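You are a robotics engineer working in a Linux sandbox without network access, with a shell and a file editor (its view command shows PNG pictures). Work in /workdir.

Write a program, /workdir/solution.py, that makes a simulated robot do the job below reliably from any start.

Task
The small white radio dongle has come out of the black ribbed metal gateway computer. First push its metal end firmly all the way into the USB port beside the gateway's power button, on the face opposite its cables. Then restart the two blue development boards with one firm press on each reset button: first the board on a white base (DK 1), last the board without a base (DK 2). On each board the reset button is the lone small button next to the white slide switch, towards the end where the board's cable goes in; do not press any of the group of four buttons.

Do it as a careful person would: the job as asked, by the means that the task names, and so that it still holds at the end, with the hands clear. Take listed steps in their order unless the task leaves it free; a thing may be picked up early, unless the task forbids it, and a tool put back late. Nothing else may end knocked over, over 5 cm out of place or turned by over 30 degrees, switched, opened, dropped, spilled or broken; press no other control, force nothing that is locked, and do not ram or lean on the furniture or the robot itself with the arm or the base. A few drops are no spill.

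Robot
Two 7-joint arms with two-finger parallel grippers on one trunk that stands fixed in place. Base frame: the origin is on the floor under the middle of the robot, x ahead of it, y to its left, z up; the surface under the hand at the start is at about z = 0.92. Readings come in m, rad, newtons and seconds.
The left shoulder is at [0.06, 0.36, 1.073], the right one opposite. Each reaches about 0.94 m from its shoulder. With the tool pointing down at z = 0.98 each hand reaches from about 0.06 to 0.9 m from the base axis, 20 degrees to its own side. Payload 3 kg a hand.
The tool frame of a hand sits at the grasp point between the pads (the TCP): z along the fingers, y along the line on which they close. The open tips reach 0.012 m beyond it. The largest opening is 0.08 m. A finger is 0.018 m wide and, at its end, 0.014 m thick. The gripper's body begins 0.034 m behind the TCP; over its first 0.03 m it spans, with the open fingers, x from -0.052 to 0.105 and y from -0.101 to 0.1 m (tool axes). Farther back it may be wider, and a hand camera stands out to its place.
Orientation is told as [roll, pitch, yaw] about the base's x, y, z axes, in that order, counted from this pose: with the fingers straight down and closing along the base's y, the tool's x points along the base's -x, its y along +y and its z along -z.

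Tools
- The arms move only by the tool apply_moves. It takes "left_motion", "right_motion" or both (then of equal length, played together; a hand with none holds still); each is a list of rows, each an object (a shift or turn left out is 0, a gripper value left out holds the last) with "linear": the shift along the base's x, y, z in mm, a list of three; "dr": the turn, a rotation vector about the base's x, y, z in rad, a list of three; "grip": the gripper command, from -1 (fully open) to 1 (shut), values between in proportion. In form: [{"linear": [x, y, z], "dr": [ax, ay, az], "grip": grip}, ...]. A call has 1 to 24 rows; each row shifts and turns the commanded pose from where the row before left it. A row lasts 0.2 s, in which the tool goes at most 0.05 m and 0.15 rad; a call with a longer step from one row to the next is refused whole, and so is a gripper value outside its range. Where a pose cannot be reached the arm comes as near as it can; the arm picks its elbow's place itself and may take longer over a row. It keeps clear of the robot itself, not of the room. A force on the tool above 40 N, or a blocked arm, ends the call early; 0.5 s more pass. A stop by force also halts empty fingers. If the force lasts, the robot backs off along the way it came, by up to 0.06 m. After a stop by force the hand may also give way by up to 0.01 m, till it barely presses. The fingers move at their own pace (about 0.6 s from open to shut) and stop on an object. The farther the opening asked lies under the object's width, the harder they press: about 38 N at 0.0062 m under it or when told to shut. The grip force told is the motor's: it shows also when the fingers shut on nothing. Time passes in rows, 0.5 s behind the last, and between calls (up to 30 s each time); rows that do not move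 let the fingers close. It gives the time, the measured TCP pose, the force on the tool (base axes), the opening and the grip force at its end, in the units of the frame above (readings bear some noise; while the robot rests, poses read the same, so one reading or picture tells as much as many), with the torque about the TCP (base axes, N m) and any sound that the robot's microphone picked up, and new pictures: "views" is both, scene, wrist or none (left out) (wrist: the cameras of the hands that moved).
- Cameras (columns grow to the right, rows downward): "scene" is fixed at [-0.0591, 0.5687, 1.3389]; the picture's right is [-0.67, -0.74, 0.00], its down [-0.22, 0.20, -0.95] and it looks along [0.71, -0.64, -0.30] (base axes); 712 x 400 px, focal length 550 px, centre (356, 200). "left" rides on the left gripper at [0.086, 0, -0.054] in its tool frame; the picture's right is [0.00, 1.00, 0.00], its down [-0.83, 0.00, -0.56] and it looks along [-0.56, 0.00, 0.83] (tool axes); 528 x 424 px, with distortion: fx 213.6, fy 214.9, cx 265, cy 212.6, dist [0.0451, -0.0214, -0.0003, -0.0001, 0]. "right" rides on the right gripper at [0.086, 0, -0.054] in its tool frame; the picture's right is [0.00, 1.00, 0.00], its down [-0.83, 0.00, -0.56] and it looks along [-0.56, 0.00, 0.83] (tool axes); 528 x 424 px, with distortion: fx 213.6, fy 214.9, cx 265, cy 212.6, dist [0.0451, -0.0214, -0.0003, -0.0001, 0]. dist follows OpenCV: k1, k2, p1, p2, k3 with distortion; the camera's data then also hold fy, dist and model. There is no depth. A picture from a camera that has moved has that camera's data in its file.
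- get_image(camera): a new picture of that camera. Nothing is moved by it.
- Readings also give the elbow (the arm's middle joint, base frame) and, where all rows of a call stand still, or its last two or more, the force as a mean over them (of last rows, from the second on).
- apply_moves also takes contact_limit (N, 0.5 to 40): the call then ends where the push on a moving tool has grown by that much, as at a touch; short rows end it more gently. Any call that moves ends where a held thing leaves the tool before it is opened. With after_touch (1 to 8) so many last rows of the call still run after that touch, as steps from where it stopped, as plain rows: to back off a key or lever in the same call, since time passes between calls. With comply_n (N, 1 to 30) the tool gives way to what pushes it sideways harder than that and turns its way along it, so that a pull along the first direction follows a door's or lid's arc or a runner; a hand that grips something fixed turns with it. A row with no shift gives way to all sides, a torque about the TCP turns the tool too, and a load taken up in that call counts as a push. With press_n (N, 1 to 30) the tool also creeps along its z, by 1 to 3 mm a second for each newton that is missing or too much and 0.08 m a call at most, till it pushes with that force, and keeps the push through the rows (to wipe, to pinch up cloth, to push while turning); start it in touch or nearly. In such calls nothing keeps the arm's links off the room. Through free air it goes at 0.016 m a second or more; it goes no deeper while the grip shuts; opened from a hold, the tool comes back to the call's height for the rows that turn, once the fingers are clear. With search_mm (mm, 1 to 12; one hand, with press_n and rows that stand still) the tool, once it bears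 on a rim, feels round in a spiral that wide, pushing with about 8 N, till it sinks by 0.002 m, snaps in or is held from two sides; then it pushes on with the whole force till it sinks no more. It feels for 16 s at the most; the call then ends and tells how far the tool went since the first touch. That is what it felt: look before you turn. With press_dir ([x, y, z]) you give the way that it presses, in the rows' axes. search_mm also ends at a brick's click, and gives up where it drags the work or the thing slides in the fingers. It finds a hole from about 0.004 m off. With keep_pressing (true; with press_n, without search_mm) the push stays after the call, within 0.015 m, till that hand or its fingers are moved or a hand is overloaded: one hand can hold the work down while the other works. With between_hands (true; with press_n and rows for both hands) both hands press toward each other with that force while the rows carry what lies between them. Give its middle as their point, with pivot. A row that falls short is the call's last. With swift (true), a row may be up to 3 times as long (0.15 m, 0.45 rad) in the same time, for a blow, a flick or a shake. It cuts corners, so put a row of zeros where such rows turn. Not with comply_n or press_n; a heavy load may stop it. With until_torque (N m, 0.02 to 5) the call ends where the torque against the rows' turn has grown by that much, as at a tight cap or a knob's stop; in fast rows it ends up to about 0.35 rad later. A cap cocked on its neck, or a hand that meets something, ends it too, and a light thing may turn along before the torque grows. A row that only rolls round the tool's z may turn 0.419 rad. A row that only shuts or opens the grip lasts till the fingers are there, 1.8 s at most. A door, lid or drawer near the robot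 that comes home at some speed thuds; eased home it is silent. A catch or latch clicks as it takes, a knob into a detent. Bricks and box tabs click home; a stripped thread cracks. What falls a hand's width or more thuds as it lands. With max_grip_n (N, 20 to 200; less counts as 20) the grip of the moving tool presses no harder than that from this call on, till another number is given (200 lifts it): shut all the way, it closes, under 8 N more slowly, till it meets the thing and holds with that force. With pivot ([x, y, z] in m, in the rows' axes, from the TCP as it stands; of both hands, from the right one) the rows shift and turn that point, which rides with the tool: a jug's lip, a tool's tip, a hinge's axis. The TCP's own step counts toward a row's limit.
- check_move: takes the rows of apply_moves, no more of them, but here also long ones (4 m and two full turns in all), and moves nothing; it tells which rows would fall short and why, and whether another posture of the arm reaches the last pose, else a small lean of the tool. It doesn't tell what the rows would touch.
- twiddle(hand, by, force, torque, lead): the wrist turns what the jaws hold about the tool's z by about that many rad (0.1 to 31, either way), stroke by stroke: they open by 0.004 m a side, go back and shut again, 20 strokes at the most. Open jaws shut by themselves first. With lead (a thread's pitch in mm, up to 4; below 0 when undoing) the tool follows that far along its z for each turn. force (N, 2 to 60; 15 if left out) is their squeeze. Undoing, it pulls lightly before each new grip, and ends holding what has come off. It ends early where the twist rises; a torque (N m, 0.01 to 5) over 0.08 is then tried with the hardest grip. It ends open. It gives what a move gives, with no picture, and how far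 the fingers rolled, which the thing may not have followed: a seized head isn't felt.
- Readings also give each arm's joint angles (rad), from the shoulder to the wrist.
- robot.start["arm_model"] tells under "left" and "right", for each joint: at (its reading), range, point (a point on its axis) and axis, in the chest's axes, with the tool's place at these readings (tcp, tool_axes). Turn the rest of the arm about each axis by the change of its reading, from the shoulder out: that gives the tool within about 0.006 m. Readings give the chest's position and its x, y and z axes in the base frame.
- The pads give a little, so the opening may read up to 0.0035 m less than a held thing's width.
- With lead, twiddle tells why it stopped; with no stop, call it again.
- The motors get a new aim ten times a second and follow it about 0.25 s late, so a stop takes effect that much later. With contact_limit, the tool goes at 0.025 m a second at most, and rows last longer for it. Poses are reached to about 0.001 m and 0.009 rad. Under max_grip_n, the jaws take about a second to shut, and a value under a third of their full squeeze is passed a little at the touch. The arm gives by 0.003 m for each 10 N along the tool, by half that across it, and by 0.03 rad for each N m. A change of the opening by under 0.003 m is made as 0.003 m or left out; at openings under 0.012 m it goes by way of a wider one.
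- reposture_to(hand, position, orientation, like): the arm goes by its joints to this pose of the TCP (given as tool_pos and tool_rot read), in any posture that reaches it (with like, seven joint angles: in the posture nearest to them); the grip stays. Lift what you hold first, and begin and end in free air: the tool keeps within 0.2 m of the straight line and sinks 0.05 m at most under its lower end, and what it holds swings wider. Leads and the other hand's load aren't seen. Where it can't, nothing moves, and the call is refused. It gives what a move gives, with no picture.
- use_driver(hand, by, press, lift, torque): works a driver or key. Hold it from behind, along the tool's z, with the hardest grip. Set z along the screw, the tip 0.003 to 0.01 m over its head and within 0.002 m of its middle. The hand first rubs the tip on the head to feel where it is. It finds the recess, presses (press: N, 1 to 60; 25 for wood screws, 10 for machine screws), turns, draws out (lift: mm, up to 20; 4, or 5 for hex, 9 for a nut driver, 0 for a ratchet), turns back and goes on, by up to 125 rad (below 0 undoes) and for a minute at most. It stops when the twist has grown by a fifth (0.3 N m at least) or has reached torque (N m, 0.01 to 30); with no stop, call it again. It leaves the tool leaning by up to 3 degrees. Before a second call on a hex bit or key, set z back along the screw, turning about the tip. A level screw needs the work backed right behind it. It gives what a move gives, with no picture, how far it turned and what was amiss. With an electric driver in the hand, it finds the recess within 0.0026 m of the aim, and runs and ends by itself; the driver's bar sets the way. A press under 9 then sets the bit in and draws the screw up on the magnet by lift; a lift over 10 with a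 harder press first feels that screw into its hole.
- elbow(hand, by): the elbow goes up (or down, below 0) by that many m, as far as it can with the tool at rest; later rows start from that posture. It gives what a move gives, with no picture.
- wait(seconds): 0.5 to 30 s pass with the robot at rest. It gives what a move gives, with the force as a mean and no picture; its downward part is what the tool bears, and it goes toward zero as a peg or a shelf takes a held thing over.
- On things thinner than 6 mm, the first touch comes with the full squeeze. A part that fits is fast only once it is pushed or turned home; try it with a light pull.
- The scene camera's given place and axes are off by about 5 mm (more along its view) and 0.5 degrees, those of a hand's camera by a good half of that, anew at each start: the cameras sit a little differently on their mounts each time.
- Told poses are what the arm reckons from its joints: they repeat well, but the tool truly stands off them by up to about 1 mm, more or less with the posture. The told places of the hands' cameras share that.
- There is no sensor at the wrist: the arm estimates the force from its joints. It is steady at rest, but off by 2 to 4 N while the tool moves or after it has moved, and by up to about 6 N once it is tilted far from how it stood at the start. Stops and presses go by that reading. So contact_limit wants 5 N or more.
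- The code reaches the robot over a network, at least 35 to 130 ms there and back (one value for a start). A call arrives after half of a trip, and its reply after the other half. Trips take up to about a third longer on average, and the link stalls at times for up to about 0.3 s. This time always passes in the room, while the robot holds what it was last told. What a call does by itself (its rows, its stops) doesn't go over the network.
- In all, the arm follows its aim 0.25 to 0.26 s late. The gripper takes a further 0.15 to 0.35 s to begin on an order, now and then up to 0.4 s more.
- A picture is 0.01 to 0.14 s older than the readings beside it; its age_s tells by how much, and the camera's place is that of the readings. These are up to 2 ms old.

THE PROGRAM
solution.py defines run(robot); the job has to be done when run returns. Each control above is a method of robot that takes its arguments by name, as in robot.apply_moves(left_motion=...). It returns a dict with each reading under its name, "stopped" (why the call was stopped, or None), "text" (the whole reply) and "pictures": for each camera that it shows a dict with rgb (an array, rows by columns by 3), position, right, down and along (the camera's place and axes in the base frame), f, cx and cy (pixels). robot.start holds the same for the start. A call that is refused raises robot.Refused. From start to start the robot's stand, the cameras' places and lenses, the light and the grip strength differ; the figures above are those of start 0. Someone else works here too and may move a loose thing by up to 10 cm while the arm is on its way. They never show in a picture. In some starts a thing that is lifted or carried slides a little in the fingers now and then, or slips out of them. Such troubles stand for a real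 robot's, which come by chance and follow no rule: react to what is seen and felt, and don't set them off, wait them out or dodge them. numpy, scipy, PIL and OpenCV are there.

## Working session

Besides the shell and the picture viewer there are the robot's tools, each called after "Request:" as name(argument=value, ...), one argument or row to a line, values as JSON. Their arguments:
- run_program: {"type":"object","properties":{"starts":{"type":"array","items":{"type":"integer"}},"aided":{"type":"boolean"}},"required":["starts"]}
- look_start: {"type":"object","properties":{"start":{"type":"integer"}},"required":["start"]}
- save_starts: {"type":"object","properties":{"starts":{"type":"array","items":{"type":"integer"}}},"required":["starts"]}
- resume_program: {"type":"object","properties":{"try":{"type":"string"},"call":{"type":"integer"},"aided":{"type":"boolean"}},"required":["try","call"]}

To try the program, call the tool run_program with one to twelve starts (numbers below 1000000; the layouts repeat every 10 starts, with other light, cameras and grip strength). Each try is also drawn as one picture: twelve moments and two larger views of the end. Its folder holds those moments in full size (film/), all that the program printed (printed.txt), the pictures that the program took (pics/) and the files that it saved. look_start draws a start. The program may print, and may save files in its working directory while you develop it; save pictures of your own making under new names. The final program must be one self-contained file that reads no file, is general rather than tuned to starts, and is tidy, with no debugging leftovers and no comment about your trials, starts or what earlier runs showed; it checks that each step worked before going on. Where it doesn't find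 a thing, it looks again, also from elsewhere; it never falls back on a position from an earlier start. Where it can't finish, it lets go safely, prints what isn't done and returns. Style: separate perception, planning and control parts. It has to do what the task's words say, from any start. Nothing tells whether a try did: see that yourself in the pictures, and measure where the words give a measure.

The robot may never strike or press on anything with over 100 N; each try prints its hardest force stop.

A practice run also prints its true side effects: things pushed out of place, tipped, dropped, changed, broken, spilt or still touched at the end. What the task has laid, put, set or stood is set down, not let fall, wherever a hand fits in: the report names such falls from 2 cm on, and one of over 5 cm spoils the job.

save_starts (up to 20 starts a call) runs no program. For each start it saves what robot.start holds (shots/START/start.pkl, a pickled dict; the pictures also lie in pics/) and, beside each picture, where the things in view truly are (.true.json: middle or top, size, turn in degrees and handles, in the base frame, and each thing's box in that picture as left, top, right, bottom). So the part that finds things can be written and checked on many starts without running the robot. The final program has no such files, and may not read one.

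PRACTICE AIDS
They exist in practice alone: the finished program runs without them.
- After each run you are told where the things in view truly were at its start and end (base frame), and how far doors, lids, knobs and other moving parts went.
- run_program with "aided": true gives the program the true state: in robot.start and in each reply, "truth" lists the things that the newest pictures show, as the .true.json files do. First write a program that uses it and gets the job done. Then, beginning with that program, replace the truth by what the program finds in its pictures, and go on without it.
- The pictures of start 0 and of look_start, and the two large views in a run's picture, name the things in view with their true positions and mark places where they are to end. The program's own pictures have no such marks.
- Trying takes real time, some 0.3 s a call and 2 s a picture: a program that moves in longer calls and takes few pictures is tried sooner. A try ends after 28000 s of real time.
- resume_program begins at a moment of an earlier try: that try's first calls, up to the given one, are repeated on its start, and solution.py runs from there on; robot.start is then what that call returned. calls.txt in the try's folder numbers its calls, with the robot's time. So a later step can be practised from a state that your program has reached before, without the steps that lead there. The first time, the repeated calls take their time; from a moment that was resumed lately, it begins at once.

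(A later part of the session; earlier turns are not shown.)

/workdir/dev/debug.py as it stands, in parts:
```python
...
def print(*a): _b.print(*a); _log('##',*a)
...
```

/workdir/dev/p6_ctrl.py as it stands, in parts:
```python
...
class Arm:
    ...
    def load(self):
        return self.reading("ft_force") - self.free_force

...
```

Request:
run_program(
  starts=[10482,23593,36704,49815,62926,76037,89148,102259,415360,528471,741582,954693],
)

```text
start 10482: the program ran to its end; ended at 117 s after 89 calls; force stops 0; side effects: none; picture: runs/036_start10482/film.png
truly, at the start (base frame, m): radio dongle middle [0.381, -0.05, 0.924], turned -90.0 degrees; gateway front port middle [0.662, -0.056, 0.944], turned -90.0 degrees; antenna middle [0.542, 0.118, 1.053], turned -90.0 degrees; antenna middle [0.543, 0.17, 1.052], turned -90.0 degrees; antenna middle [0.593, 0.118, 1.052], turned -90.0 degrees; antenna middle [0.593, 0.169, 1.052], turned -90.0 degrees; antenna middle [0.542, 0.067, 1.052], turned -90.0 degrees; antenna middle [0.543, 0.221, 1.052], turned -90.0 degrees; antenna middle [0.592, 0.066, 1.053], turned -90.0 degrees; antenna middle [0.594, 0.221, 1.053], turned -90.0 degrees; pack 02 battery plug middle [0.522, 0.328, 1.032], turned -179.0 degrees; battery lead middle [0.623, 0.113, 0.964]; battery lead middle [0.629, 0.16, 0.958]; pack 08 battery plug middle [0.619, 0.154, 0.954], turned 172.0 degrees; antistatic bag middle [0.557, -0.272, 0.929], turned -90.0 degrees; battery lead middle [0.514, 0.318, 0.997]
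truly, at the end (base frame, m): radio dongle middle [0.642, -0.056, 0.944], turned -90.0 degrees; gateway front port middle [0.662, -0.056, 0.944], turned -90.0 degrees; antenna middle [0.542, 0.067, 1.052], turned -90.0 degrees; antenna middle [0.542, 0.118, 1.053], turned -90.0 degrees; antenna middle [0.592, 0.066, 1.053], turned -90.0 degrees; antenna middle [0.593, 0.118, 1.052], turned -90.0 degrees; antenna middle [0.543, 0.17, 1.052], turned -90.0 degrees; development board middle [0.524, -0.044, 0.929], turned -88.0 degrees; pack 02 battery plug middle [0.522, 0.328, 1.032], turned -179.0 degrees; pack 01 battery plug middle [0.504, 0.4, 0.99], turned -174.0 degrees; development board middle [0.518, -0.13, 0.926], turned -92.0 degrees; sensor node middle [0.522, 0.066, 0.94], turned -90.0 degrees; ribbon cable connector middle [0.468, -0.184, 0.923], turned -35.0 degrees; antenna middle [0.593, 0.169, 1.052], turned -90.0 degrees; board plug middle [0.606, -0.036, 0.932], turned 92.0 degrees; ribbon cable middle [0.516, -0.178, 0.922]
truly, parts that move: laptop escape key slides from 0 (shut) to 2 (open) mm: -0 at the start, -0 to -0 on the way, -0 at the end; laptop refresh key slides from 0 (shut) to 2 (open) mm: -0 at the start, -0 to -0 on the way, -0 at the end; laptop space key slides from 0 (shut) to 2 (open) mm: -0 at the start, -0 to -0 on the way, -0 at the end; laptop lid turns from 0 (shut) to 135 (open) degrees: 113.5 at the start, 113.5 to 113.5 on the way, 113.5 at the end; left board reset button slides from 0 (shut) to 1 (open) mm: -0 at the start, -0 to 0.8 on the way, -0 at the end; right board reset button slides from 0 (shut) to 1 (open) mm: -0 at the start, -0 to 0.8 on the way, -0 at the end; right board switch slides from 0 (shut)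 to 5 (open) mm: 5 at the start, 5 to 5 on the way, 5 at the end; right board third button slides from 0 (shut) to 1 (open) mm: -0 at the start, -0 to -0 on the way, -0 at the end
Done: get the hands ready.
Done: plug the dongle into the gateway.
Done: restart DK 1.
Done: restart DK 2.

start 23593: the program ran to its end; ended at 120 s after 87 calls; force stops 0; side effects: none; picture: runs/036_start23593/film.png
truly, at the start (base frame, m): radio dongle middle [0.381, 0.0, 0.924], turned -90.0 degrees; gateway front port middle [0.662, -0.006, 0.944], turned -90.0 degrees; antenna middle [0.542, 0.168, 1.053], turned -90.0 degrees; antenna middle [0.543, 0.22, 1.052], turned -90.0 degrees; antenna middle [0.593, 0.168, 1.052], turned -90.0 degrees; antenna middle [0.542, 0.117, 1.052], turned -90.0 degrees; antenna middle [0.593, 0.219, 1.052], turned -90.0 degrees; antenna middle [0.592, 0.116, 1.053], turned -90.0 degrees; antenna middle [0.543, 0.271, 1.052], turned -90.0 degrees; antenna middle [0.594, 0.271, 1.053], turned -90.0 degrees; battery lead middle [0.623, 0.163, 0.964]; battery lead middle [0.629, 0.21, 0.958]; pack 08 battery plug middle [0.619, 0.204, 0.954], turned 172.0 degrees; pack 02 battery plug middle [0.522, 0.378, 1.032], turned -179.0 degrees; sensor node middle [0.523, 0.168, 0.94], turned -90.0 degrees; sensor node middle [0.573, 0.168, 0.94], turned -90.0 degrees
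truly, at the end (base frame, m): radio dongle middle [0.642, -0.006, 0.944], turned -90.0 degrees; gateway front port middle [0.662, -0.006, 0.944], turned -90.0 degrees; antenna middle [0.542, 0.117, 1.052], turned -90.0 degrees; pack 02 battery plug middle [0.522, 0.378, 1.032], turned -179.0 degrees; antenna middle [0.592, 0.116, 1.053], turned -90.0 degrees; antenna middle [0.542, 0.168, 1.053], turned -90.0 degrees; ribbon cable connector middle [0.468, -0.134, 0.923], turned -35.0 degrees; development board middle [0.523, 0.006, 0.929], turned -88.0 degrees; development board middle [0.518, -0.08, 0.926], turned -92.0 degrees; pack 01 battery plug middle [0.504, 0.45, 0.99], turned -174.0 degrees; ribbon cable middle [0.516, -0.128, 0.922]; battery lead middle [0.514, 0.368, 0.997]; antenna middle [0.593, 0.168, 1.052], turned -90.0 degrees; ribbon cable connector middle [0.564, -0.132, 0.923], turned -65.0 degrees; antenna middle [0.543, 0.271, 1.052], turned -90.0 degrees; board plug middle [0.599, -0.078, 0.925], turned 88.0 degrees
truly, parts that move: laptop escape key slides from 0 (shut) to 2 (open) mm: -0 at the start, -0 to -0 on the way, -0 at the end; laptop space key slides from 0 (shut) to 2 (open) mm: -0 at the start, -0 to -0 on the way, -0 at the end; laptop refresh key slides from 0 (shut) to 2 (open) mm: -0 at the start, -0 to -0 on the way, -0 at the end; left board reset button slides from 0 (shut) to 1 (open) mm: -0 at the start, -0 to 0.8 on the way, -0 at the end; right board reset button slides from 0 (shut) to 1 (open) mm: -0 at the start, -0 to 0.8 on the way, -0 at the end; right board switch slides from 0 (shut) to 5 (open) mm: 5 at the start, 5 to 5 on the way, 5 at the end; right board third button slides from 0 (shut) to 1 (open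) mm: -0 at the start, -0 to -0 on the way, -0 at the end; right board fourth button slides from 0 (shut) to 1 (open) mm: -0 at the start, -0 to -0 on the way, -0 at the end
Done: get the hands ready.
Done: plug the dongle into the gateway.
Done: restart DK 1.
Done: restart DK 2.

start 36704: the program ran to its end; ended at 120 s after 87 calls; force stops 0; side effects: none; picture: runs/036_start36704/film.png
truly, at the start (base frame, m): radio dongle middle [0.431, 0.05, 0.924], turned -90.0 degrees; gateway front port middle [0.712, 0.044, 0.944], turned -90.0 degrees; antenna middle [0.593, 0.27, 1.052], turned -90.0 degrees; antenna middle [0.593, 0.321, 1.052], turned -90.0 degrees; antenna middle [0.643, 0.269, 1.052], turned -90.0 degrees; antenna middle [0.592, 0.218, 1.053], turned -90.0 degrees; antenna middle [0.644, 0.321, 1.053], turned -90.0 degrees; antenna middle [0.643, 0.218, 1.052], turned -90.0 degrees; antenna middle [0.592, 0.167, 1.052], turned -90.0 degrees; antenna middle [0.642, 0.166, 1.053], turned -90.0 degrees; pack 02 battery plug middle [0.572, 0.428, 1.032], turned -179.0 degrees; battery lead middle [0.564, 0.418, 0.997]; battery lead middle [0.679, 0.26, 0.958]; battery lead middle [0.671, 0.341, 0.96]; battery lead middle [0.673, 0.213, 0.964]; sensor node middle [0.573, 0.269, 0.94], turned -90.0 degrees
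truly, at the end (base frame, m): radio dongle middle [0.691, 0.043, 0.944], turned -90.0 degrees; gateway front port middle [0.712, 0.043, 0.944], turned -90.0 degrees; pack 02 battery plug middle [0.572, 0.428, 1.032], turned -179.0 degrees; ribbon cable connector middle [0.518, -0.084, 0.923], turned -35.0 degrees; antenna middle [0.592, 0.167, 1.052], turned -90.0 degrees; development board middle [0.568, -0.03, 0.926], turned -92.0 degrees; ribbon cable middle [0.566, -0.078, 0.922]; battery lead middle [0.564, 0.418, 0.997]; pack 01 battery plug middle [0.554, 0.5, 0.99], turned -174.0 degrees; antenna middle [0.593, 0.321, 1.052], turned -90.0 degrees; development board middle [0.574, 0.057, 0.929], turned -88.0 degrees; ribbon cable connector middle [0.614, -0.082, 0.923], turned -65.0 degrees; antistatic bag middle [0.607, -0.172, 0.929], turned -90.0 degrees; antenna middle [0.642, 0.166, 1.053], turned -90.0 degrees; antenna middle [0.593, 0.27, 1.052], turned -90.0 degrees; antenna middle [0.592, 0.218, 1.053], turned -90.0 degrees
truly, parts that move: laptop escape key slides from 0 (shut) to 2 (open) mm: -0 at the start, -0 to -0 on the way, -0 at the end; laptop lid turns from 0 (shut) to 135 (open) degrees: 113.5 at the start, 113.5 to 113.5 on the way, 113.5 at the end; laptop refresh key slides from 0 (shut) to 2 (open) mm: -0 at the start, -0 to -0 on the way, -0 at the end; laptop space key slides from 0 (shut) to 2 (open) mm: -0 at the start, -0 to -0 on the way, -0 at the end; left board reset button slides from 0 (shut) to 1 (open) mm: -0 at the start, -0 to 0.8 on the way, -0 at the end; right board reset button slides from 0 (shut) to 1 (open) mm: -0 at the start, -0 to 0.8 on the way, -0 at the end; right board switch slides from 0 (shut) to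 5 (open) mm: 5 at the start, 5 to 5 on the way, 5 at the end; right board third button slides from 0 (shut) to 1 (open) mm: -0 at the start, -0 to -0 on the way, -0 at the end
Done: get the hands ready.
Done: plug the dongle into the gateway.
Done: restart DK 1.
Done: restart DK 2.

start 49815: the program ran to its end; ended at 121 s after 89 calls; force stops 0; side effects: none; picture: runs/036_start49815/film.png
truly, at the start (base frame, m): radio dongle middle [0.331, -0.05, 0.924], turned -90.0 degrees; gateway front port middle [0.612, -0.056, 0.944], turned -90.0 degrees; right board reset button middle [0.461, -0.104, 0.927], slid to -0.0 (shut 0.0, open 0.001); antenna middle [0.543, 0.169, 1.052], turned -90.0 degrees; antenna middle [0.544, 0.221, 1.053], turned -90.0 degrees; laptop lid middle [0.636, -0.525, 1.07], turned to 113.5 degrees (shut 0.0, open 135.0); antenna middle [0.493, 0.17, 1.052], turned -90.0 degrees; antenna middle [0.543, 0.118, 1.052], turned -90.0 degrees; antenna middle [0.493, 0.221, 1.052], turned -90.0 degrees; antenna middle [0.492, 0.118, 1.053], turned -90.0 degrees; antenna middle [0.542, 0.066, 1.053], turned -90.0 degrees; antenna middle [0.492, 0.067, 1.052], turned -90.0 degrees; pack 02 battery plug middle [0.472, 0.328, 1.032], turned -179.0 degrees; laptop refresh key middle [0.536, -0.445, 0.948], slid to -0.0 (shut 0.0, open 0.002); laptop escape key middle [0.536, -0.355, 0.948], slid to -0.0 (shut 0.0, open 0.002); battery lead middle [0.579, 0.16, 0.958]
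truly, at the end (base frame, m): radio dongle middle [0.592, -0.056, 0.944], turned -90.0 degrees; antenna middle [0.492, 0.067, 1.052], turned -90.0 degrees; antenna middle [0.542, 0.066, 1.053], turned -90.0 degrees; antenna middle [0.492, 0.118, 1.053], turned -90.0 degrees; antenna middle [0.543, 0.118, 1.052], turned -90.0 degrees; antenna middle [0.493, 0.17, 1.052], turned -90.0 degrees; development board middle [0.474, -0.044, 0.929], turned -88.0 degrees; right board send button middle [0.417, -0.103, 0.927], slid to -0.0 (shut 0.0, open 0.001); pack 02 battery plug middle [0.472, 0.328, 1.032], turned -179.0 degrees; right board second button middle [0.417, -0.113, 0.927], slid to -0.0 (shut 0.0, open 0.001); antenna middle [0.543, 0.169, 1.052], turned -90.0 degrees; development board middle [0.468, -0.13, 0.926], turned -92.0 degrees; pack 01 battery plug middle [0.454, 0.4, 0.99], turned -174.0 degrees; sensor node middle [0.472, 0.067, 0.94], turned -90.0 degrees; board plug middle [0.556, -0.037, 0.932], turned 92.0 degrees; sensor node middle [0.523, 0.066, 0.94], turned -90.0 degrees
truly, parts that move: right board reset button slides from 0 (shut) to 1 (open) mm: -0 at the start, -0 to 0.8 on the way, -0 at the end; laptop lid turns from 0 (shut) to 135 (open) degrees: 113.5 at the start, 113.5 to 113.5 on the way, 113.5 at the end; laptop refresh key slides from 0 (shut) to 2 (open) mm: -0 at the start, -0 to -0 on the way, -0 at the end; laptop escape key slides from 0 (shut) to 2 (open) mm: -0 at the start, -0 to -0 on the way, -0 at the end; laptop space key slides from 0 (shut) to 2 (open) mm: -0 at the start, -0 to -0 on the way, -0 at the end; laptop backspace key slides from 0 (shut) to 2 (open) mm: -0 at the start, -0 to -0 on the way, -0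 at the end; laptop delete key slides from 0 (shut) to 2 (open) mm: -0 at the start, -0 to -0 on the way, -0 at the end; laptop enter key slides from 0 (shut) to 2 (open) mm: -0 at the start, -0 to -0 on the way, -0 at the end
Done: get the hands ready.
Done: plug the dongle into the gateway.
Done: restart DK 1.
Done: restart DK 2.

start 62926: the program ran to its end; ended at 117 s after 89 calls; force stops 0; side effects: none; picture: runs/036_start62926/film.png
truly, at the start (base frame, m): radio dongle middle [0.381, -0.05, 0.924], turned -90.0 degrees; gateway front port middle [0.662, -0.056, 0.944], turned -90.0 degrees; antenna middle [0.543, 0.221, 1.052], turned -90.0 degrees; antenna middle [0.543, 0.17, 1.052], turned -90.0 degrees; antenna middle [0.594, 0.221, 1.053], turned -90.0 degrees; antenna middle [0.593, 0.169, 1.052], turned -90.0 degrees; antenna middle [0.542, 0.118, 1.053], turned -90.0 degrees; antenna middle [0.593, 0.118, 1.052], turned -90.0 degrees; antenna middle [0.542, 0.067, 1.052], turned -90.0 degrees; antenna middle [0.592, 0.066, 1.053], turned -90.0 degrees; pack 02 battery plug middle [0.522, 0.328, 1.032], turned -179.0 degrees; battery lead middle [0.514, 0.318, 0.997]; battery lead middle [0.621, 0.241, 0.96]; battery lead middle [0.629, 0.16, 0.958]; pack 08 battery plug middle [0.619, 0.154, 0.954], turned 172.0 degrees; battery lead middle [0.623, 0.113, 0.964]
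truly, at the end (base frame, m): radio dongle middle [0.642, -0.056, 0.944], turned -90.0 degrees; gateway front port middle [0.662, -0.056, 0.944], turned -90.0 degrees; antenna middle [0.542, 0.067, 1.052], turned -90.0 degrees; antenna middle [0.542, 0.118, 1.053], turned -90.0 degrees; antenna middle [0.592, 0.066, 1.053], turned -90.0 degrees; antenna middle [0.593, 0.118, 1.052], turned -90.0 degrees; antenna middle [0.543, 0.17, 1.052], turned -90.0 degrees; development board middle [0.524, -0.043, 0.929], turned -87.0 degrees; pack 02 battery plug middle [0.522, 0.328, 1.032], turned -179.0 degrees; pack 01 battery plug middle [0.504, 0.4, 0.99], turned -174.0 degrees; development board middle [0.518, -0.13, 0.926], turned -92.0 degrees; sensor node middle [0.522, 0.066, 0.94], turned -90.0 degrees; ribbon cable connector middle [0.468, -0.184, 0.923], turned -35.0 degrees; antenna middle [0.593, 0.169, 1.052], turned -90.0 degrees; board plug middle [0.606, -0.035, 0.932], turned 93.0 degrees; ribbon cable middle [0.516, -0.178, 0.922]
truly, parts that move: laptop escape key slides from 0 (shut) to 2 (open) mm: -0 at the start, -0 to -0 on the way, -0 at the end; laptop space key slides from 0 (shut) to 2 (open) mm: -0 at the start, -0 to -0 on the way, -0 at the end; left board reset button slides from 0 (shut) to 1 (open) mm: -0 at the start, -0 to 0.8 on the way, -0 at the end; right board reset button slides from 0 (shut) to 1 (open) mm: -0 at the start, -0 to 0.8 on the way, -0 at the end; right board switch slides from 0 (shut) to 5 (open) mm: 5 at the start, 5 to 5 on the way, 5 at the end; right board third button slides from 0 (shut) to 1 (open) mm: -0 at the start, -0 to -0 on the way, -0 at the end; right board fourth button slides from 0 (shut) to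 1 (open) mm: -0 at the start, -0 to -0 on the way, -0 at the end; left board switch slides from 0 (shut) to 5 (open) mm: 5 at the start, 5 to 5 on the way, 5 at the end
Done: get the hands ready.
Done: plug the dongle into the gateway.
Done: restart DK 1.
Done: restart DK 2.

start 76037: the program ran to its end; ended at 127 s after 92 calls; force stops 0; side effects: none; picture: runs/036_start76037/film.png
truly, at the start (base frame, m): radio dongle middle [0.381, 0.0, 0.924], turned -90.0 degrees; gateway front port middle [0.662, -0.006, 0.944], turned -90.0 degrees; antenna middle [0.593, 0.168, 1.052], turned -90.0 degrees; antenna middle [0.593, 0.219, 1.052], turned -90.0 degrees; antenna middle [0.542, 0.168, 1.053], turned -90.0 degrees; antenna middle [0.543, 0.22, 1.052], turned -90.0 degrees; antenna middle [0.592, 0.116, 1.053], turned -90.0 degrees; antenna middle [0.594, 0.271, 1.053], turned -90.0 degrees; antenna middle [0.542, 0.117, 1.052], turned -90.0 degrees; antenna middle [0.543, 0.271, 1.052], turned -90.0 degrees; laptop escape key middle [0.586, -0.305, 0.948], slid to -0.0 (shut 0.0, open 0.002); laptop lid middle [0.686, -0.475, 1.07], turned to 113.5 degrees (shut 0.0, open 135.0); antistatic bag middle [0.557, -0.222, 0.929], turned -90.0 degrees; laptop refresh key middle [0.586, -0.395, 0.948], slid to -0.0 (shut 0.0, open 0.002); battery lead middle [0.623, 0.163, 0.964]; battery lead middle [0.629, 0.21, 0.958]
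truly, at the end (base frame, m): radio dongle middle [0.642, -0.006, 0.944], turned -90.0 degrees; gateway front port middle [0.662, -0.006, 0.944], turned -90.0 degrees; antenna middle [0.542, 0.117, 1.052], turned -90.0 degrees; pack 02 battery plug middle [0.522, 0.378, 1.032], turned -179.0 degrees; antenna middle [0.592, 0.116, 1.053], turned -90.0 degrees; antenna middle [0.542, 0.168, 1.053], turned -90.0 degrees; ribbon cable connector middle [0.468, -0.134, 0.923], turned -35.0 degrees; development board middle [0.524, 0.007, 0.929], turned -87.0 degrees; development board middle [0.518, -0.08, 0.926], turned -92.0 degrees; pack 01 battery plug middle [0.504, 0.45, 0.99], turned -174.0 degrees; ribbon cable middle [0.516, -0.128, 0.922]; battery lead middle [0.514, 0.368, 0.997]; antenna middle [0.593, 0.168, 1.052], turned -90.0 degrees; ribbon cable connector middle [0.564, -0.132, 0.923], turned -65.0 degrees; antenna middle [0.543, 0.271, 1.052], turned -90.0 degrees; board plug middle [0.599, -0.078, 0.925], turned 88.0 degrees
truly, parts that move: laptop escape key slides from 0 (shut) to 2 (open) mm: -0 at the start, -0 to -0 on the way, -0 at the end; laptop lid turns from 0 (shut) to 135 (open) degrees: 113.5 at the start, 113.5 to 113.5 on the way, 113.5 at the end; laptop refresh key slides from 0 (shut) to 2 (open) mm: -0 at the start, -0 to -0 on the way, -0 at the end; laptop space key slides from 0 (shut) to 2 (open) mm: -0 at the start, -0 to -0 on the way, -0 at the end; left board second button slides from 0 (shut) to 1 (open) mm: -0 at the start, -0 to -0 on the way, -0 at the end; right board send button slides from 0 (shut) to 1 (open) mm: -0 at the start, -0 to -0 on the way, -0 at the end; right board second button slides from 0 (shut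) to 1 (open) mm: -0 at the start, -0 to -0 on the way, -0 at the end; left board fourth button slides from 0 (shut) to 1 (open) mm: -0 at the start, -0 to -0 on the way, -0 at the end
Done: get the hands ready.
Done: plug the dongle into the gateway.
Done: restart DK 1.
Done: restart DK 2.

start 89148: the program ran to its end; ended at 125 s after 92 calls; force stops 0; side effects: none; picture: runs/036_start89148/film.png
truly, at the start (base frame, m): radio dongle middle [0.431, 0.05, 0.924], turned -90.0 degrees; antenna middle [0.593, 0.27, 1.052], turned -90.0 degrees; antenna middle [0.592, 0.218, 1.053], turned -90.0 degrees; antenna middle [0.593, 0.321, 1.052], turned -90.0 degrees; antenna middle [0.592, 0.167, 1.052], turned -90.0 degrees; antenna middle [0.643, 0.269, 1.052], turned -90.0 degrees; antenna middle [0.644, 0.321, 1.053], turned -90.0 degrees; antenna middle [0.643, 0.218, 1.052], turned -90.0 degrees; antenna middle [0.642, 0.166, 1.053], turned -90.0 degrees; pack 02 battery plug middle [0.572, 0.428, 1.032], turned -179.0 degrees; battery lead middle [0.564, 0.418, 0.997]; sensor node middle [0.573, 0.269, 0.94], turned -90.0 degrees; sensor node middle [0.573, 0.218, 0.94], turned -90.0 degrees; sensor node middle [0.574, 0.321, 0.94], turned -90.0 degrees; battery lead middle [0.673, 0.213, 0.964]; pack 08 battery plug middle [0.669, 0.254, 0.954], turned 172.0 degrees
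truly, at the end (base frame, m): radio dongle middle [0.692, 0.044, 0.944], turned -90.0 degrees; pack 02 battery plug middle [0.572, 0.428, 1.032], turned -179.0 degrees; ribbon cable connector middle [0.518, -0.084, 0.923], turned -35.0 degrees; antenna middle [0.592, 0.167, 1.052], turned -90.0 degrees; development board middle [0.568, -0.03, 0.926], turned -92.0 degrees; ribbon cable middle [0.566, -0.078, 0.922]; battery lead middle [0.564, 0.418, 0.997]; pack 01 battery plug middle [0.554, 0.5, 0.99], turned -174.0 degrees; antenna middle [0.593, 0.321, 1.052], turned -90.0 degrees; development board middle [0.574, 0.056, 0.929], turned -88.0 degrees; ribbon cable connector middle [0.614, -0.082, 0.923], turned -65.0 degrees; antistatic bag middle [0.607, -0.172, 0.929], turned -90.0 degrees; antenna middle [0.642, 0.166, 1.053], turned -90.0 degrees; antenna middle [0.593, 0.27, 1.052], turned -90.0 degrees; antenna middle [0.592, 0.218, 1.053], turned -90.0 degrees; battery lead middle [0.554, 0.472, 0.956]
truly, parts that move: laptop escape key slides from 0 (shut) to 2 (open) mm: -0 at the start, -0 to -0 on the way, -0 at the end; left board reset button slides from 0 (shut) to 1 (open) mm: -0 at the start, -0 to 0.8 on the way, -0 at the end; right board reset button slides from 0 (shut) to 1 (open) mm: -0 at the start, -0 to 0.8 on the way, -0 at the end; right board switch slides from 0 (shut) to 5 (open) mm: 5 at the start, 5 to 5 on the way, 5 at the end; right board third button slides from 0 (shut) to 1 (open) mm: -0 at the start, -0 to -0 on the way, -0 at the end; right board fourth button slides from 0 (shut) to 1 (open) mm: -0 at the start, -0 to -0 on the way, -0 at the end; left board switch slides from 0 (shut) to 5 (open) mm: 5 at the start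, 5 to 5 on the way, 5 at the end; right board send button slides from 0 (shut) to 1 (open) mm: -0 at the start, -0 to -0 on the way, -0 at the end
Done: get the hands ready.
Done: plug the dongle into the gateway.
Done: restart DK 1.
Done: restart DK 2.

start 102259: the program ran to its end; ended at 116 s after 88 calls; force stops 0; side effects: none; picture: runs/036_start102259/film.png
truly, at the start (base frame, m): radio dongle middle [0.331, -0.05, 0.924], turned -90.0 degrees; antenna middle [0.544, 0.221, 1.053], turned -90.0 degrees; antenna middle [0.543, 0.169, 1.052], turned -90.0 degrees; antenna middle [0.493, 0.221, 1.052], turned -90.0 degrees; antenna middle [0.493, 0.17, 1.052], turned -90.0 degrees; antenna middle [0.543, 0.118, 1.052], turned -90.0 degrees; antenna middle [0.492, 0.118, 1.053], turned -90.0 degrees; antenna middle [0.542, 0.066, 1.053], turned -90.0 degrees; pack 02 battery plug middle [0.472, 0.328, 1.032], turned -179.0 degrees; antenna middle [0.492, 0.067, 1.052], turned -90.0 degrees; battery lead middle [0.57, 0.241, 0.96]; battery lead middle [0.579, 0.16, 0.958]; battery lead middle [0.464, 0.318, 0.997]; pack 08 battery plug middle [0.569, 0.155, 0.954], turned 172.0 degrees; battery lead middle [0.573, 0.113, 0.964]; battery pack middle [0.63, 0.213, 0.949], turned -90.0 degrees
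truly, at the end (base frame, m): radio dongle middle [0.591, -0.056, 0.944], turned -90.0 degrees; antenna middle [0.492, 0.067, 1.052], turned -90.0 degrees; antenna middle [0.542, 0.066, 1.053], turned -90.0 degrees; antenna middle [0.492, 0.118, 1.053], turned -90.0 degrees; antenna middle [0.543, 0.118, 1.052], turned -90.0 degrees; left board second button middle [0.421, -0.031, 0.934], slid to -0.0 (shut 0.0, open 0.001); left board fourth button middle [0.433, -0.03, 0.934], slid to -0.0 (shut 0.0, open 0.001); left board send button middle [0.421, -0.021, 0.934], slid to -0.0 (shut 0.0, open 0.001); left board third button middle [0.433, -0.02, 0.934], slid to -0.0 (shut 0.0, open 0.001); antenna middle [0.493, 0.17, 1.052], turned -90.0 degrees; development board middle [0.474, -0.044, 0.929], turned -88.0 degrees; pack 02 battery plug middle [0.472, 0.328, 1.032], turned -179.0 degrees; antenna middle [0.543, 0.169, 1.052], turned -90.0 degrees; development board middle [0.468, -0.13, 0.926], turned -92.0 degrees; pack 01 battery plug middle [0.454, 0.4, 0.99], turned -174.0 degrees; sensor node middle [0.472, 0.067, 0.94], turned -90.0 degrees
truly, parts that move: laptop escape key slides from 0 (shut) to 2 (open) mm: -0 at the start, -0 to -0 on the way, -0 at the end; laptop lid turns from 0 (shut) to 135 (open) degrees: 113.5 at the start, 113.5 to 113.5 on the way, 113.5 at the end; laptop refresh key slides from 0 (shut) to 2 (open) mm: -0 at the start, -0 to -0 on the way, -0 at the end; laptop space key slides from 0 (shut) to 2 (open) mm: -0 at the start, -0 to -0 on the way, -0 at the end; left board second button slides from 0 (shut) to 1 (open) mm: -0 at the start, -0 to -0 on the way, -0 at the end; left board fourth button slides from 0 (shut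) to 1 (open) mm: -0 at the start, -0 to -0 on the way, -0 at the end; left board send button slides from 0 (shut) to 1 (open) mm: -0 at the start, -0 to -0 on the way, -0 at the end; left board third button slides from 0 (shut) to 1 (open) mm: -0 at the start, -0 to -0 on the way, -0 at the end
Done: get the hands ready.
Done: plug the dongle into the gateway.
Done: restart DK 1.
Done: restart DK 2.

start 415360: the program ran to its end; ended at 217 s after 150 calls; force stops 0; side effects: none; picture: runs/036_start415360/film.png
truly, at the start (base frame, m): radio dongle middle [0.431, 0.05, 0.924], turned -90.0 degrees; gateway front port middle [0.712, 0.044, 0.944], turned -90.0 degrees; antenna middle [0.593, 0.27, 1.052], turned -90.0 degrees; antenna middle [0.593, 0.321, 1.052], turned -90.0 degrees; antenna middle [0.643, 0.269, 1.052], turned -90.0 degrees; antenna middle [0.644, 0.321, 1.053], turned -90.0 degrees; laptop escape key middle [0.636, -0.255, 0.948], slid to -0.0 (shut 0.0, open 0.002); antenna middle [0.592, 0.218, 1.053], turned -90.0 degrees; laptop lid middle [0.736, -0.425, 1.07], turned to 113.5 degrees (shut 0.0, open 135.0); antenna middle [0.643, 0.218, 1.052], turned -90.0 degrees; laptop refresh key middle [0.636, -0.345, 0.948], slid to -0.0 (shut 0.0, open 0.002); antenna middle [0.592, 0.167, 1.052], turned -90.0 degrees; antenna middle [0.642, 0.166, 1.053], turned -90.0 degrees; laptop network plug middle [0.701, -0.266, 0.936], turned 91.0 degrees; laptop space key middle [0.546, -0.375, 0.948], slid to -0.0 (shut 0.0, open 0.002); pack 02 battery plug middle [0.572, 0.428, 1.032], turned -179.0 degrees
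truly, at the end (base frame, m): radio dongle middle [0.694, 0.045, 0.944], turned -91.0 degrees; pack 02 battery plug middle [0.572, 0.428, 1.032], turned -179.0 degrees; ribbon cable connector middle [0.518, -0.084, 0.923], turned -35.0 degrees; antenna middle [0.592, 0.167, 1.052], turned -90.0 degrees; development board middle [0.568, -0.029, 0.926], turned -92.0 degrees; ribbon cable middle [0.566, -0.078, 0.922]; battery lead middle [0.564, 0.418, 0.997]; pack 01 battery plug middle [0.554, 0.5, 0.99], turned -174.0 degrees; antenna middle [0.593, 0.321, 1.052], turned -90.0 degrees; development board middle [0.575, 0.057, 0.929], turned -87.0 degrees; ribbon cable connector middle [0.614, -0.082, 0.923], turned -65.0 degrees; antistatic bag middle [0.607, -0.172, 0.929], turned -90.0 degrees; antenna middle [0.642, 0.166, 1.053], turned -90.0 degrees; antenna middle [0.593, 0.27, 1.052], turned -90.0 degrees; antenna middle [0.592, 0.218, 1.053], turned -90.0 degrees; battery lead middle [0.554, 0.472, 0.956]
truly, parts that move: laptop escape key slides from 0 (shut) to 2 (open) mm: -0 at the start, -0 to -0 on the way, -0 at the end; laptop lid turns from 0 (shut) to 135 (open) degrees: 113.5 at the start, 113.5 to 113.5 on the way, 113.5 at the end; laptop refresh key slides from 0 (shut) to 2 (open) mm: -0 at the start, -0 to -0 on the way, -0 at the end; laptop space key slides from 0 (shut) to 2 (open) mm: -0 at the start, -0 to -0 on the way, -0 at the end; right board send button slides from 0 (shut) to 1 (open) mm: -0 at the start, -0 to -0 on the way, -0 at the end; left board reset button slides from 0 (shut) to 1 (open) mm: -0 at the start, -0 to 0.8 on the way, -0 at the end; right board reset button slides from 0 (shut) to 1 (open) mm: -0 at the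 start, -0 to 0.8 on the way, -0 at the end; right board switch slides from 0 (shut) to 5 (open) mm: 5 at the start, 5 to 5 on the way, 5 at the end
Done: get the hands ready.
Setback: the right arm was stopped in row 12 (right hand): the held thing left the tool; the commanded pose is now the measured one.
Setback: the right arm fell short of its goal.
Setback: the dongle has to be laid down and taken anew.
Done: plug the dongle into the gateway.
Done: restart DK 1.
Done: restart DK 2.

start 528471: the program ran to its end; ended at 125 s after 91 calls; force stops 0; side effects: none; picture: runs/036_start528471/film.png
truly, at the start (base frame, m): radio dongle middle [0.331, -0.05, 0.924], turned -90.0 degrees; gateway front port middle [0.612, -0.056, 0.944], turned -90.0 degrees; antenna middle [0.493, 0.17, 1.052], turned -90.0 degrees; antenna middle [0.492, 0.118, 1.053], turned -90.0 degrees; antenna middle [0.493, 0.221, 1.052], turned -90.0 degrees; antenna middle [0.543, 0.169, 1.052], turned -90.0 degrees; antenna middle [0.543, 0.118, 1.052], turned -90.0 degrees; antenna middle [0.544, 0.221, 1.053], turned -90.0 degrees; antenna middle [0.492, 0.067, 1.052], turned -90.0 degrees; laptop escape key middle [0.536, -0.355, 0.948], slid to -0.0 (shut 0.0, open 0.002); antenna middle [0.542, 0.066, 1.053], turned -90.0 degrees; laptop lid middle [0.636, -0.525, 1.07], turned to 113.5 degrees (shut 0.0, open 135.0); laptop network plug middle [0.601, -0.366, 0.936], turned 91.0 degrees; antistatic bag middle [0.507, -0.272, 0.929], turned -90.0 degrees; pack 02 battery plug middle [0.472, 0.328, 1.032], turned -179.0 degrees; laptop refresh key middle [0.536, -0.445, 0.948], slid to -0.0 (shut 0.0, open 0.002)
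truly, at the end (base frame, m): radio dongle middle [0.592, -0.056, 0.944], turned -90.0 degrees; antenna middle [0.492, 0.067, 1.052], turned -90.0 degrees; antenna middle [0.542, 0.066, 1.053], turned -90.0 degrees; antenna middle [0.492, 0.118, 1.053], turned -90.0 degrees; antenna middle [0.543, 0.118, 1.052], turned -90.0 degrees; antenna middle [0.493, 0.17, 1.052], turned -90.0 degrees; development board middle [0.474, -0.044, 0.929], turned -88.0 degrees; pack 02 battery plug middle [0.472, 0.328, 1.032], turned -179.0 degrees; antenna middle [0.543, 0.169, 1.052], turned -90.0 degrees; development board middle [0.468, -0.129, 0.926], turned -92.0 degrees; pack 01 battery plug middle [0.454, 0.4, 0.99], turned -174.0 degrees; sensor node middle [0.472, 0.067, 0.94], turned -90.0 degrees; board plug middle [0.556, -0.037, 0.932], turned 92.0 degrees; sensor node middle [0.523, 0.066, 0.94], turned -90.0 degrees; ribbon cable connector middle [0.418, -0.184, 0.923], turned -35.0 degrees; ribbon cable middle [0.466, -0.178, 0.922]
truly, parts that move: laptop escape key slides from 0 (shut) to 2 (open) mm: -0 at the start, -0 to -0 on the way, -0 at the end; laptop lid turns from 0 (shut) to 135 (open) degrees: 113.5 at the start, 113.5 to 113.5 on the way, 113.5 at the end; laptop refresh key slides from 0 (shut) to 2 (open) mm: -0 at the start, -0 to -0 on the way, -0 at the end; laptop space key slides from 0 (shut) to 2 (open) mm: -0 at the start, -0 to -0 on the way, -0 at the end; left board second button slides from 0 (shut) to 1 (open) mm: -0 at the start, -0 to -0 on the way, -0 at the end; left board send button slides from 0 (shut) to 1 (open) mm: -0 at the start, -0 to -0 on the way, -0 at the end; left board reset button slides from 0 (shut) to 1 (open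) mm: -0 at the start, -0 to 0.8 on the way, -0 at the end; right board reset button slides from 0 (shut) to 1 (open) mm: -0 at the start, -0 to 0.8 on the way, -0 at the end
Done: get the hands ready.
Done: plug the dongle into the gateway.
Done: restart DK 1.
Done: restart DK 2.

start 741582: the program ran to its end; ended at 120 s after 88 calls; force stops 0; side effects: none; picture: runs/036_start741582/film.png
truly, at the start (base frame, m): radio dongle middle [0.381, -0.05, 0.924], turned -90.0 degrees; gateway front port middle [0.662, -0.056, 0.944], turned -90.0 degrees; antenna middle [0.593, 0.118, 1.052], turned -90.0 degrees; antenna middle [0.593, 0.169, 1.052], turned -90.0 degrees; antenna middle [0.542, 0.118, 1.053], turned -90.0 degrees; antenna middle [0.543, 0.17, 1.052], turned -90.0 degrees; antenna middle [0.592, 0.066, 1.053], turned -90.0 degrees; antenna middle [0.594, 0.221, 1.053], turned -90.0 degrees; antenna middle [0.542, 0.067, 1.052], turned -90.0 degrees; antenna middle [0.543, 0.221, 1.052], turned -90.0 degrees; laptop escape key middle [0.586, -0.355, 0.948], slid to -0.0 (shut 0.0, open 0.002); antistatic bag middle [0.557, -0.272, 0.929], turned -90.0 degrees; battery lead middle [0.623, 0.113, 0.964]; battery lead middle [0.629, 0.16, 0.958]; ribbon cable connector middle [0.564, -0.182, 0.923], turned -65.0 degrees; pack 02 battery plug middle [0.522, 0.328, 1.032], turned -179.0 degrees
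truly, at the end (base frame, m): radio dongle middle [0.641, -0.056, 0.944], turned -90.0 degrees; gateway front port middle [0.662, -0.056, 0.944], turned -90.0 degrees; antenna middle [0.542, 0.067, 1.052], turned -90.0 degrees; antenna middle [0.542, 0.118, 1.053], turned -90.0 degrees; antenna middle [0.592, 0.066, 1.053], turned -90.0 degrees; antenna middle [0.593, 0.118, 1.052], turned -90.0 degrees; antenna middle [0.543, 0.17, 1.052], turned -90.0 degrees; development board middle [0.524, -0.044, 0.929], turned -88.0 degrees; pack 02 battery plug middle [0.522, 0.328, 1.032], turned -179.0 degrees; pack 01 battery plug middle [0.504, 0.4, 0.99], turned -174.0 degrees; development board middle [0.518, -0.129, 0.926], turned -92.0 degrees; sensor node middle [0.522, 0.067, 0.94], turned -90.0 degrees; ribbon cable connector middle [0.468, -0.184, 0.923], turned -35.0 degrees; antenna middle [0.593, 0.169, 1.052], turned -90.0 degrees; board plug middle [0.606, -0.037, 0.932], turned 92.0 degrees; ribbon cable middle [0.516, -0.178, 0.922]
truly, parts that move: laptop escape key slides from 0 (shut) to 2 (open) mm: -0 at the start, -0 to -0 on the way, -0 at the end; laptop refresh key slides from 0 (shut) to 2 (open) mm: -0 at the start, -0 to -0 on the way, -0 at the end; laptop lid turns from 0 (shut) to 135 (open) degrees: 113.5 at the start, 113.5 to 113.5 on the way, 113.5 at the end; laptop space key slides from 0 (shut) to 2 (open) mm: -0 at the start, -0 to -0 on the way, -0 at the end; left board reset button slides from 0 (shut) to 1 (open) mm: -0 at the start, -0 to 0.8 on the way, -0 at the end; right board reset button slides from 0 (shut) to 1 (open) mm: -0 at the start, -0 to 0.8 on the way, -0 at the end; right board switch slides from 0 (shut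) to 5 (open) mm: 5 at the start, 5 to 5 on the way, 5 at the end; right board third button slides from 0 (shut) to 1 (open) mm: -0 at the start, -0 to -0 on the way, -0 at the end
Done: get the hands ready.
Done: plug the dongle into the gateway.
Done: restart DK 1.
Done: restart DK 2.

start 954693: the program ran to its end; ended at 119 s after 89 calls; force stops 0; side effects: none; picture: runs/036_start954693/film.png
truly, at the start (base frame, m): radio dongle middle [0.381, 0.0, 0.924], turned -90.0 degrees; antenna middle [0.594, 0.271, 1.053], turned -90.0 degrees; antenna middle [0.543, 0.271, 1.052], turned -90.0 degrees; antenna middle [0.593, 0.219, 1.052], turned -90.0 degrees; antenna middle [0.543, 0.22, 1.052], turned -90.0 degrees; antenna middle [0.593, 0.168, 1.052], turned -90.0 degrees; antenna middle [0.542, 0.168, 1.053], turned -90.0 degrees; pack 02 battery plug middle [0.522, 0.378, 1.032], turned -179.0 degrees; antenna middle [0.592, 0.116, 1.053], turned -90.0 degrees; antenna middle [0.542, 0.117, 1.052], turned -90.0 degrees; battery lead middle [0.514, 0.368, 0.997]; battery lead middle [0.621, 0.291, 0.96]; battery lead middle [0.629, 0.21, 0.958]; battery lead middle [0.623, 0.163, 0.964]; battery pack middle [0.564, 0.358, 0.949], turned -90.0 degrees; battery lead middle [0.624, 0.346, 0.948]
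truly, at the end (base frame, m): radio dongle middle [0.642, -0.006, 0.944], turned -90.0 degrees; antenna middle [0.542, 0.117, 1.052], turned -90.0 degrees; pack 02 battery plug middle [0.522, 0.378, 1.032], turned -179.0 degrees; antenna middle [0.592, 0.116, 1.053], turned -90.0 degrees; antenna middle [0.542, 0.168, 1.053], turned -90.0 degrees; ribbon cable connector middle [0.468, -0.134, 0.923], turned -35.0 degrees; development board middle [0.524, 0.007, 0.929], turned -87.0 degrees; development board middle [0.518, -0.08, 0.926], turned -92.0 degrees; pack 01 battery plug middle [0.504, 0.45, 0.99], turned -174.0 degrees; ribbon cable middle [0.516, -0.128, 0.922]; battery lead middle [0.514, 0.368, 0.997]; antenna middle [0.593, 0.168, 1.052], turned -90.0 degrees; ribbon cable connector middle [0.564, -0.132, 0.923], turned -65.0 degrees; antenna middle [0.543, 0.271, 1.052], turned -90.0 degrees; board plug middle [0.599, -0.078, 0.925], turned 88.0 degrees; board plug middle [0.606, 0.015, 0.932], turned 93.0 degrees
truly, parts that move: laptop escape key slides from 0 (shut) to 2 (open) mm: -0 at the start, -0 to -0 on the way, -0 at the end; laptop lid turns from 0 (shut) to 135 (open) degrees: 113.5 at the start, 113.5 to 113.5 on the way, 113.5 at the end; laptop refresh key slides from 0 (shut) to 2 (open) mm: -0 at the start, -0 to -0 on the way, -0 at the end; left board reset button slides from 0 (shut) to 1 (open) mm: -0 at the start, -0 to 0.8 on the way, -0 at the end; right board reset button slides from 0 (shut) to 1 (open) mm: -0 at the start, -0 to 0.8 on the way, -0 at the end; right board switch slides from 0 (shut) to 5 (open) mm: 5 at the start, 5 to 5 on the way, 5 at the end; right board third button slides from 0 (shut) to 1 (open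) mm: -0 at the start, -0 to -0 on the way, -0 at the end; right board fourth button slides from 0 (shut) to 1 (open) mm: -0 at the start, -0 to -0 on the way, -0 at the end
Done: get the hands ready.
Done: plug the dongle into the gateway.
Done: restart DK 1.
Done: restart DK 2.
```

View /workdir/runs/036_start415360/film.png

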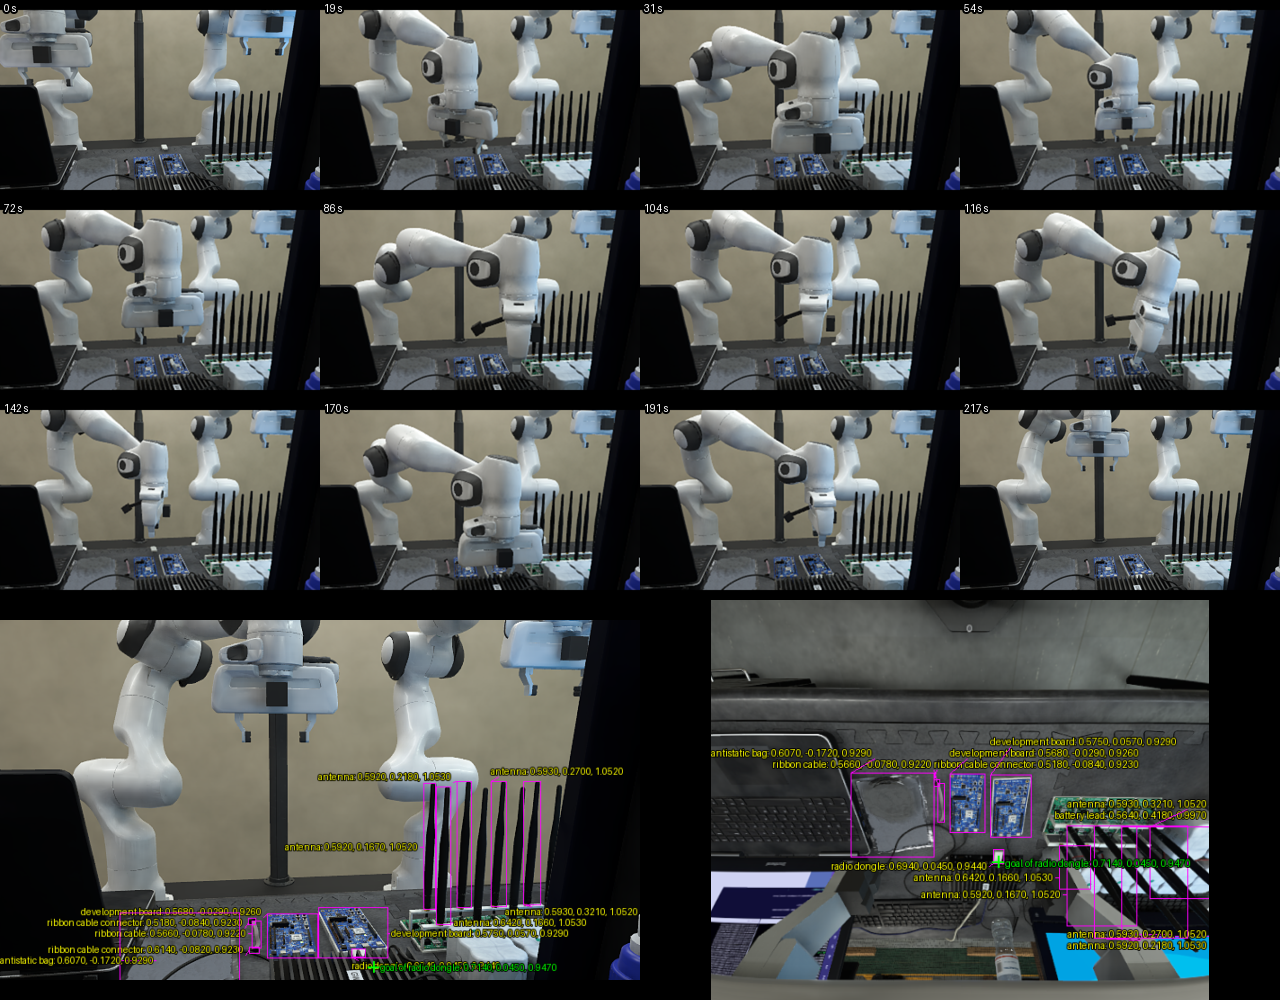

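```bash
cd /workdir/runs/036_start415360; sed -n 38,112p calls.txt | tr '\n' ';'; echo; python - <<'E'
import json,glob,numpy as np
for f in sorted(glob.glob('pics/*_right.json'))[15:36]:
    d=json.load(open(f)); print(f[5:8], np.round(d['position'],3), np.round(d['along'],2), np.round(d['right'],2))
E
```

```text
38 57.0 s apply_moves;39 59.3 s apply_moves;40 60.5 s apply_moves;41 61.4 s apply_moves;42 61.6 s get_image;43 62.4 s apply_moves;44 63.6 s apply_moves;45 66.7 s apply_moves;46 67.8 s apply_moves;47 69.6 s apply_moves;48 70.7 s apply_moves;49 70.8 s get_image;50 72.0 s apply_moves;51 72.0 s get_image;52 78.0 s apply_moves;53 78.1 s get_image;54 79.2 s apply_moves;55 79.3 s get_image;56 86.2 s apply_moves;57 86.3 s get_image;58 90.3 s apply_moves;59 90.3 s get_image;60 91.7 s apply_moves;61 92.6 s apply_moves;62 93.4 s apply_moves;63 95.4 s apply_moves;64 95.4 s get_image;65 96.7 s apply_moves;66 96.8 s get_image;67 103.8 s apply_moves;68 103.8 s get_image;69 107.8 s apply_moves;70 107.8 s get_image;71 109.6 s apply_moves;72 109.7 s get_image;73 114.9 s apply_moves;74 116.0 s apply_moves;75 116.1 s get_image;76 117.5 s apply_moves;77 119.2 s apply_moves;78 120.9 s apply_moves;79 123.8 s apply_moves;80 125.5 s apply_moves;81 126.6 s apply_moves;82 127.7 s apply_moves;83 129.1 s apply_moves;84 130.2 s apply_moves;85 134.2 s apply_moves;86 134.3 s get_image;87 135.4 s apply_moves;88 135.5 s get_image;89 142.2 s apply_moves;90 142.3 s get_image;91 146.3 s apply_moves;92 146.3 s get_image;93 148.1 s apply_moves;94 148.2 s get_image;95 151.2 s apply_moves;96 152.6 s apply_moves;97 152.6 s get_image;98 154.0 s apply_moves;99 155.0 s apply_moves;100 156.5 s apply_moves;101 157.7 s apply_moves;102 160.6 s apply_moves;103 160.7 s get_image;104 162.6 s apply_moves;105 162.7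 s get_image;106 164.2 s apply_moves;107 165.6 s apply_moves;108 167.3 s apply_moves;109 168.9 s apply_moves;110 170.1 s apply_moves;111 171.2 s apply_moves;112 172.4 s apply_moves;
043 [0.345 0.049 1.015] [ 0.56  0.   -0.83] [-0.  1. -0.]
051 [0.346 0.05  0.99 ] [ 0.56  0.   -0.83] [-0.  1. -0.]
059 [0.495 0.032 1.11 ] [ 0.56  0.   -0.83] [-0.  1.  0.]
062 [0.565 0.007 1.09 ] [ 0.56  0.   -0.83] [-0.  1.  0.]
065 [0.332 0.024 1.11 ] [ 0.56  0.   -0.83] [-0.  1.  0.]
067 [ 0.403 -0.002  1.09 ] [ 0.56  0.   -0.83] [-0.  1.  0.]
070 [0.671 0.    1.055] [ 0.15  0.54 -0.83] [-0.96  0.27  0.  ]
072 [0.628 0.109 1.054] [ 0.49 -0.27 -0.83] [0.48 0.88 0.  ]
078 [0.496 0.033 1.11 ] [ 0.56 -0.   -0.83] [0. 1. 0.]
081 [0.566 0.008 1.09 ] [ 0.56 -0.   -0.83] [ 0.  1. -0.]
084 [ 0.587 -0.035  1.054] [ 0.16  0.54 -0.82] [-0.96  0.27 -0.  ]
086 [0.544 0.07  1.055] [ 0.49 -0.27 -0.83] [ 0.48  0.88 -0.  ]
089 [0.549 0.043 1.055] [ 0.56 -0.01 -0.83] [ 0.  1. -0.]
093 [ 0.597 -0.015  1.055] [ 0.01  0.29 -0.96] [-1.    0.04  0.  ]
106 [0.327 0.004 1.11 ] [ 0.56 -0.   -0.83] [ 0.  1. -0.]
108 [ 0.396 -0.022  1.089] [ 0.56 -0.   -0.83] [ 0.  1. -0.]
111 [ 0.428 -0.072  1.054] [ 0.15  0.54 -0.83] [-0.96  0.27 -0.  ]
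113 [0.386 0.033 1.054] [ 0.49 -0.28 -0.83] [ 0.48  0.88 -0.01]
115 [0.39  0.011 1.055] [ 0.56 -0.   -0.83] [ 0.  1. -0.]
119 [0.358 0.01  1.013] [ 0.56 -0.   -0.83] [-0.  1. -0.]
126 [0.525 0.044 1.02 ] [ 0.56  0.   -0.83] [-0.01  1.   -0.  ]
```

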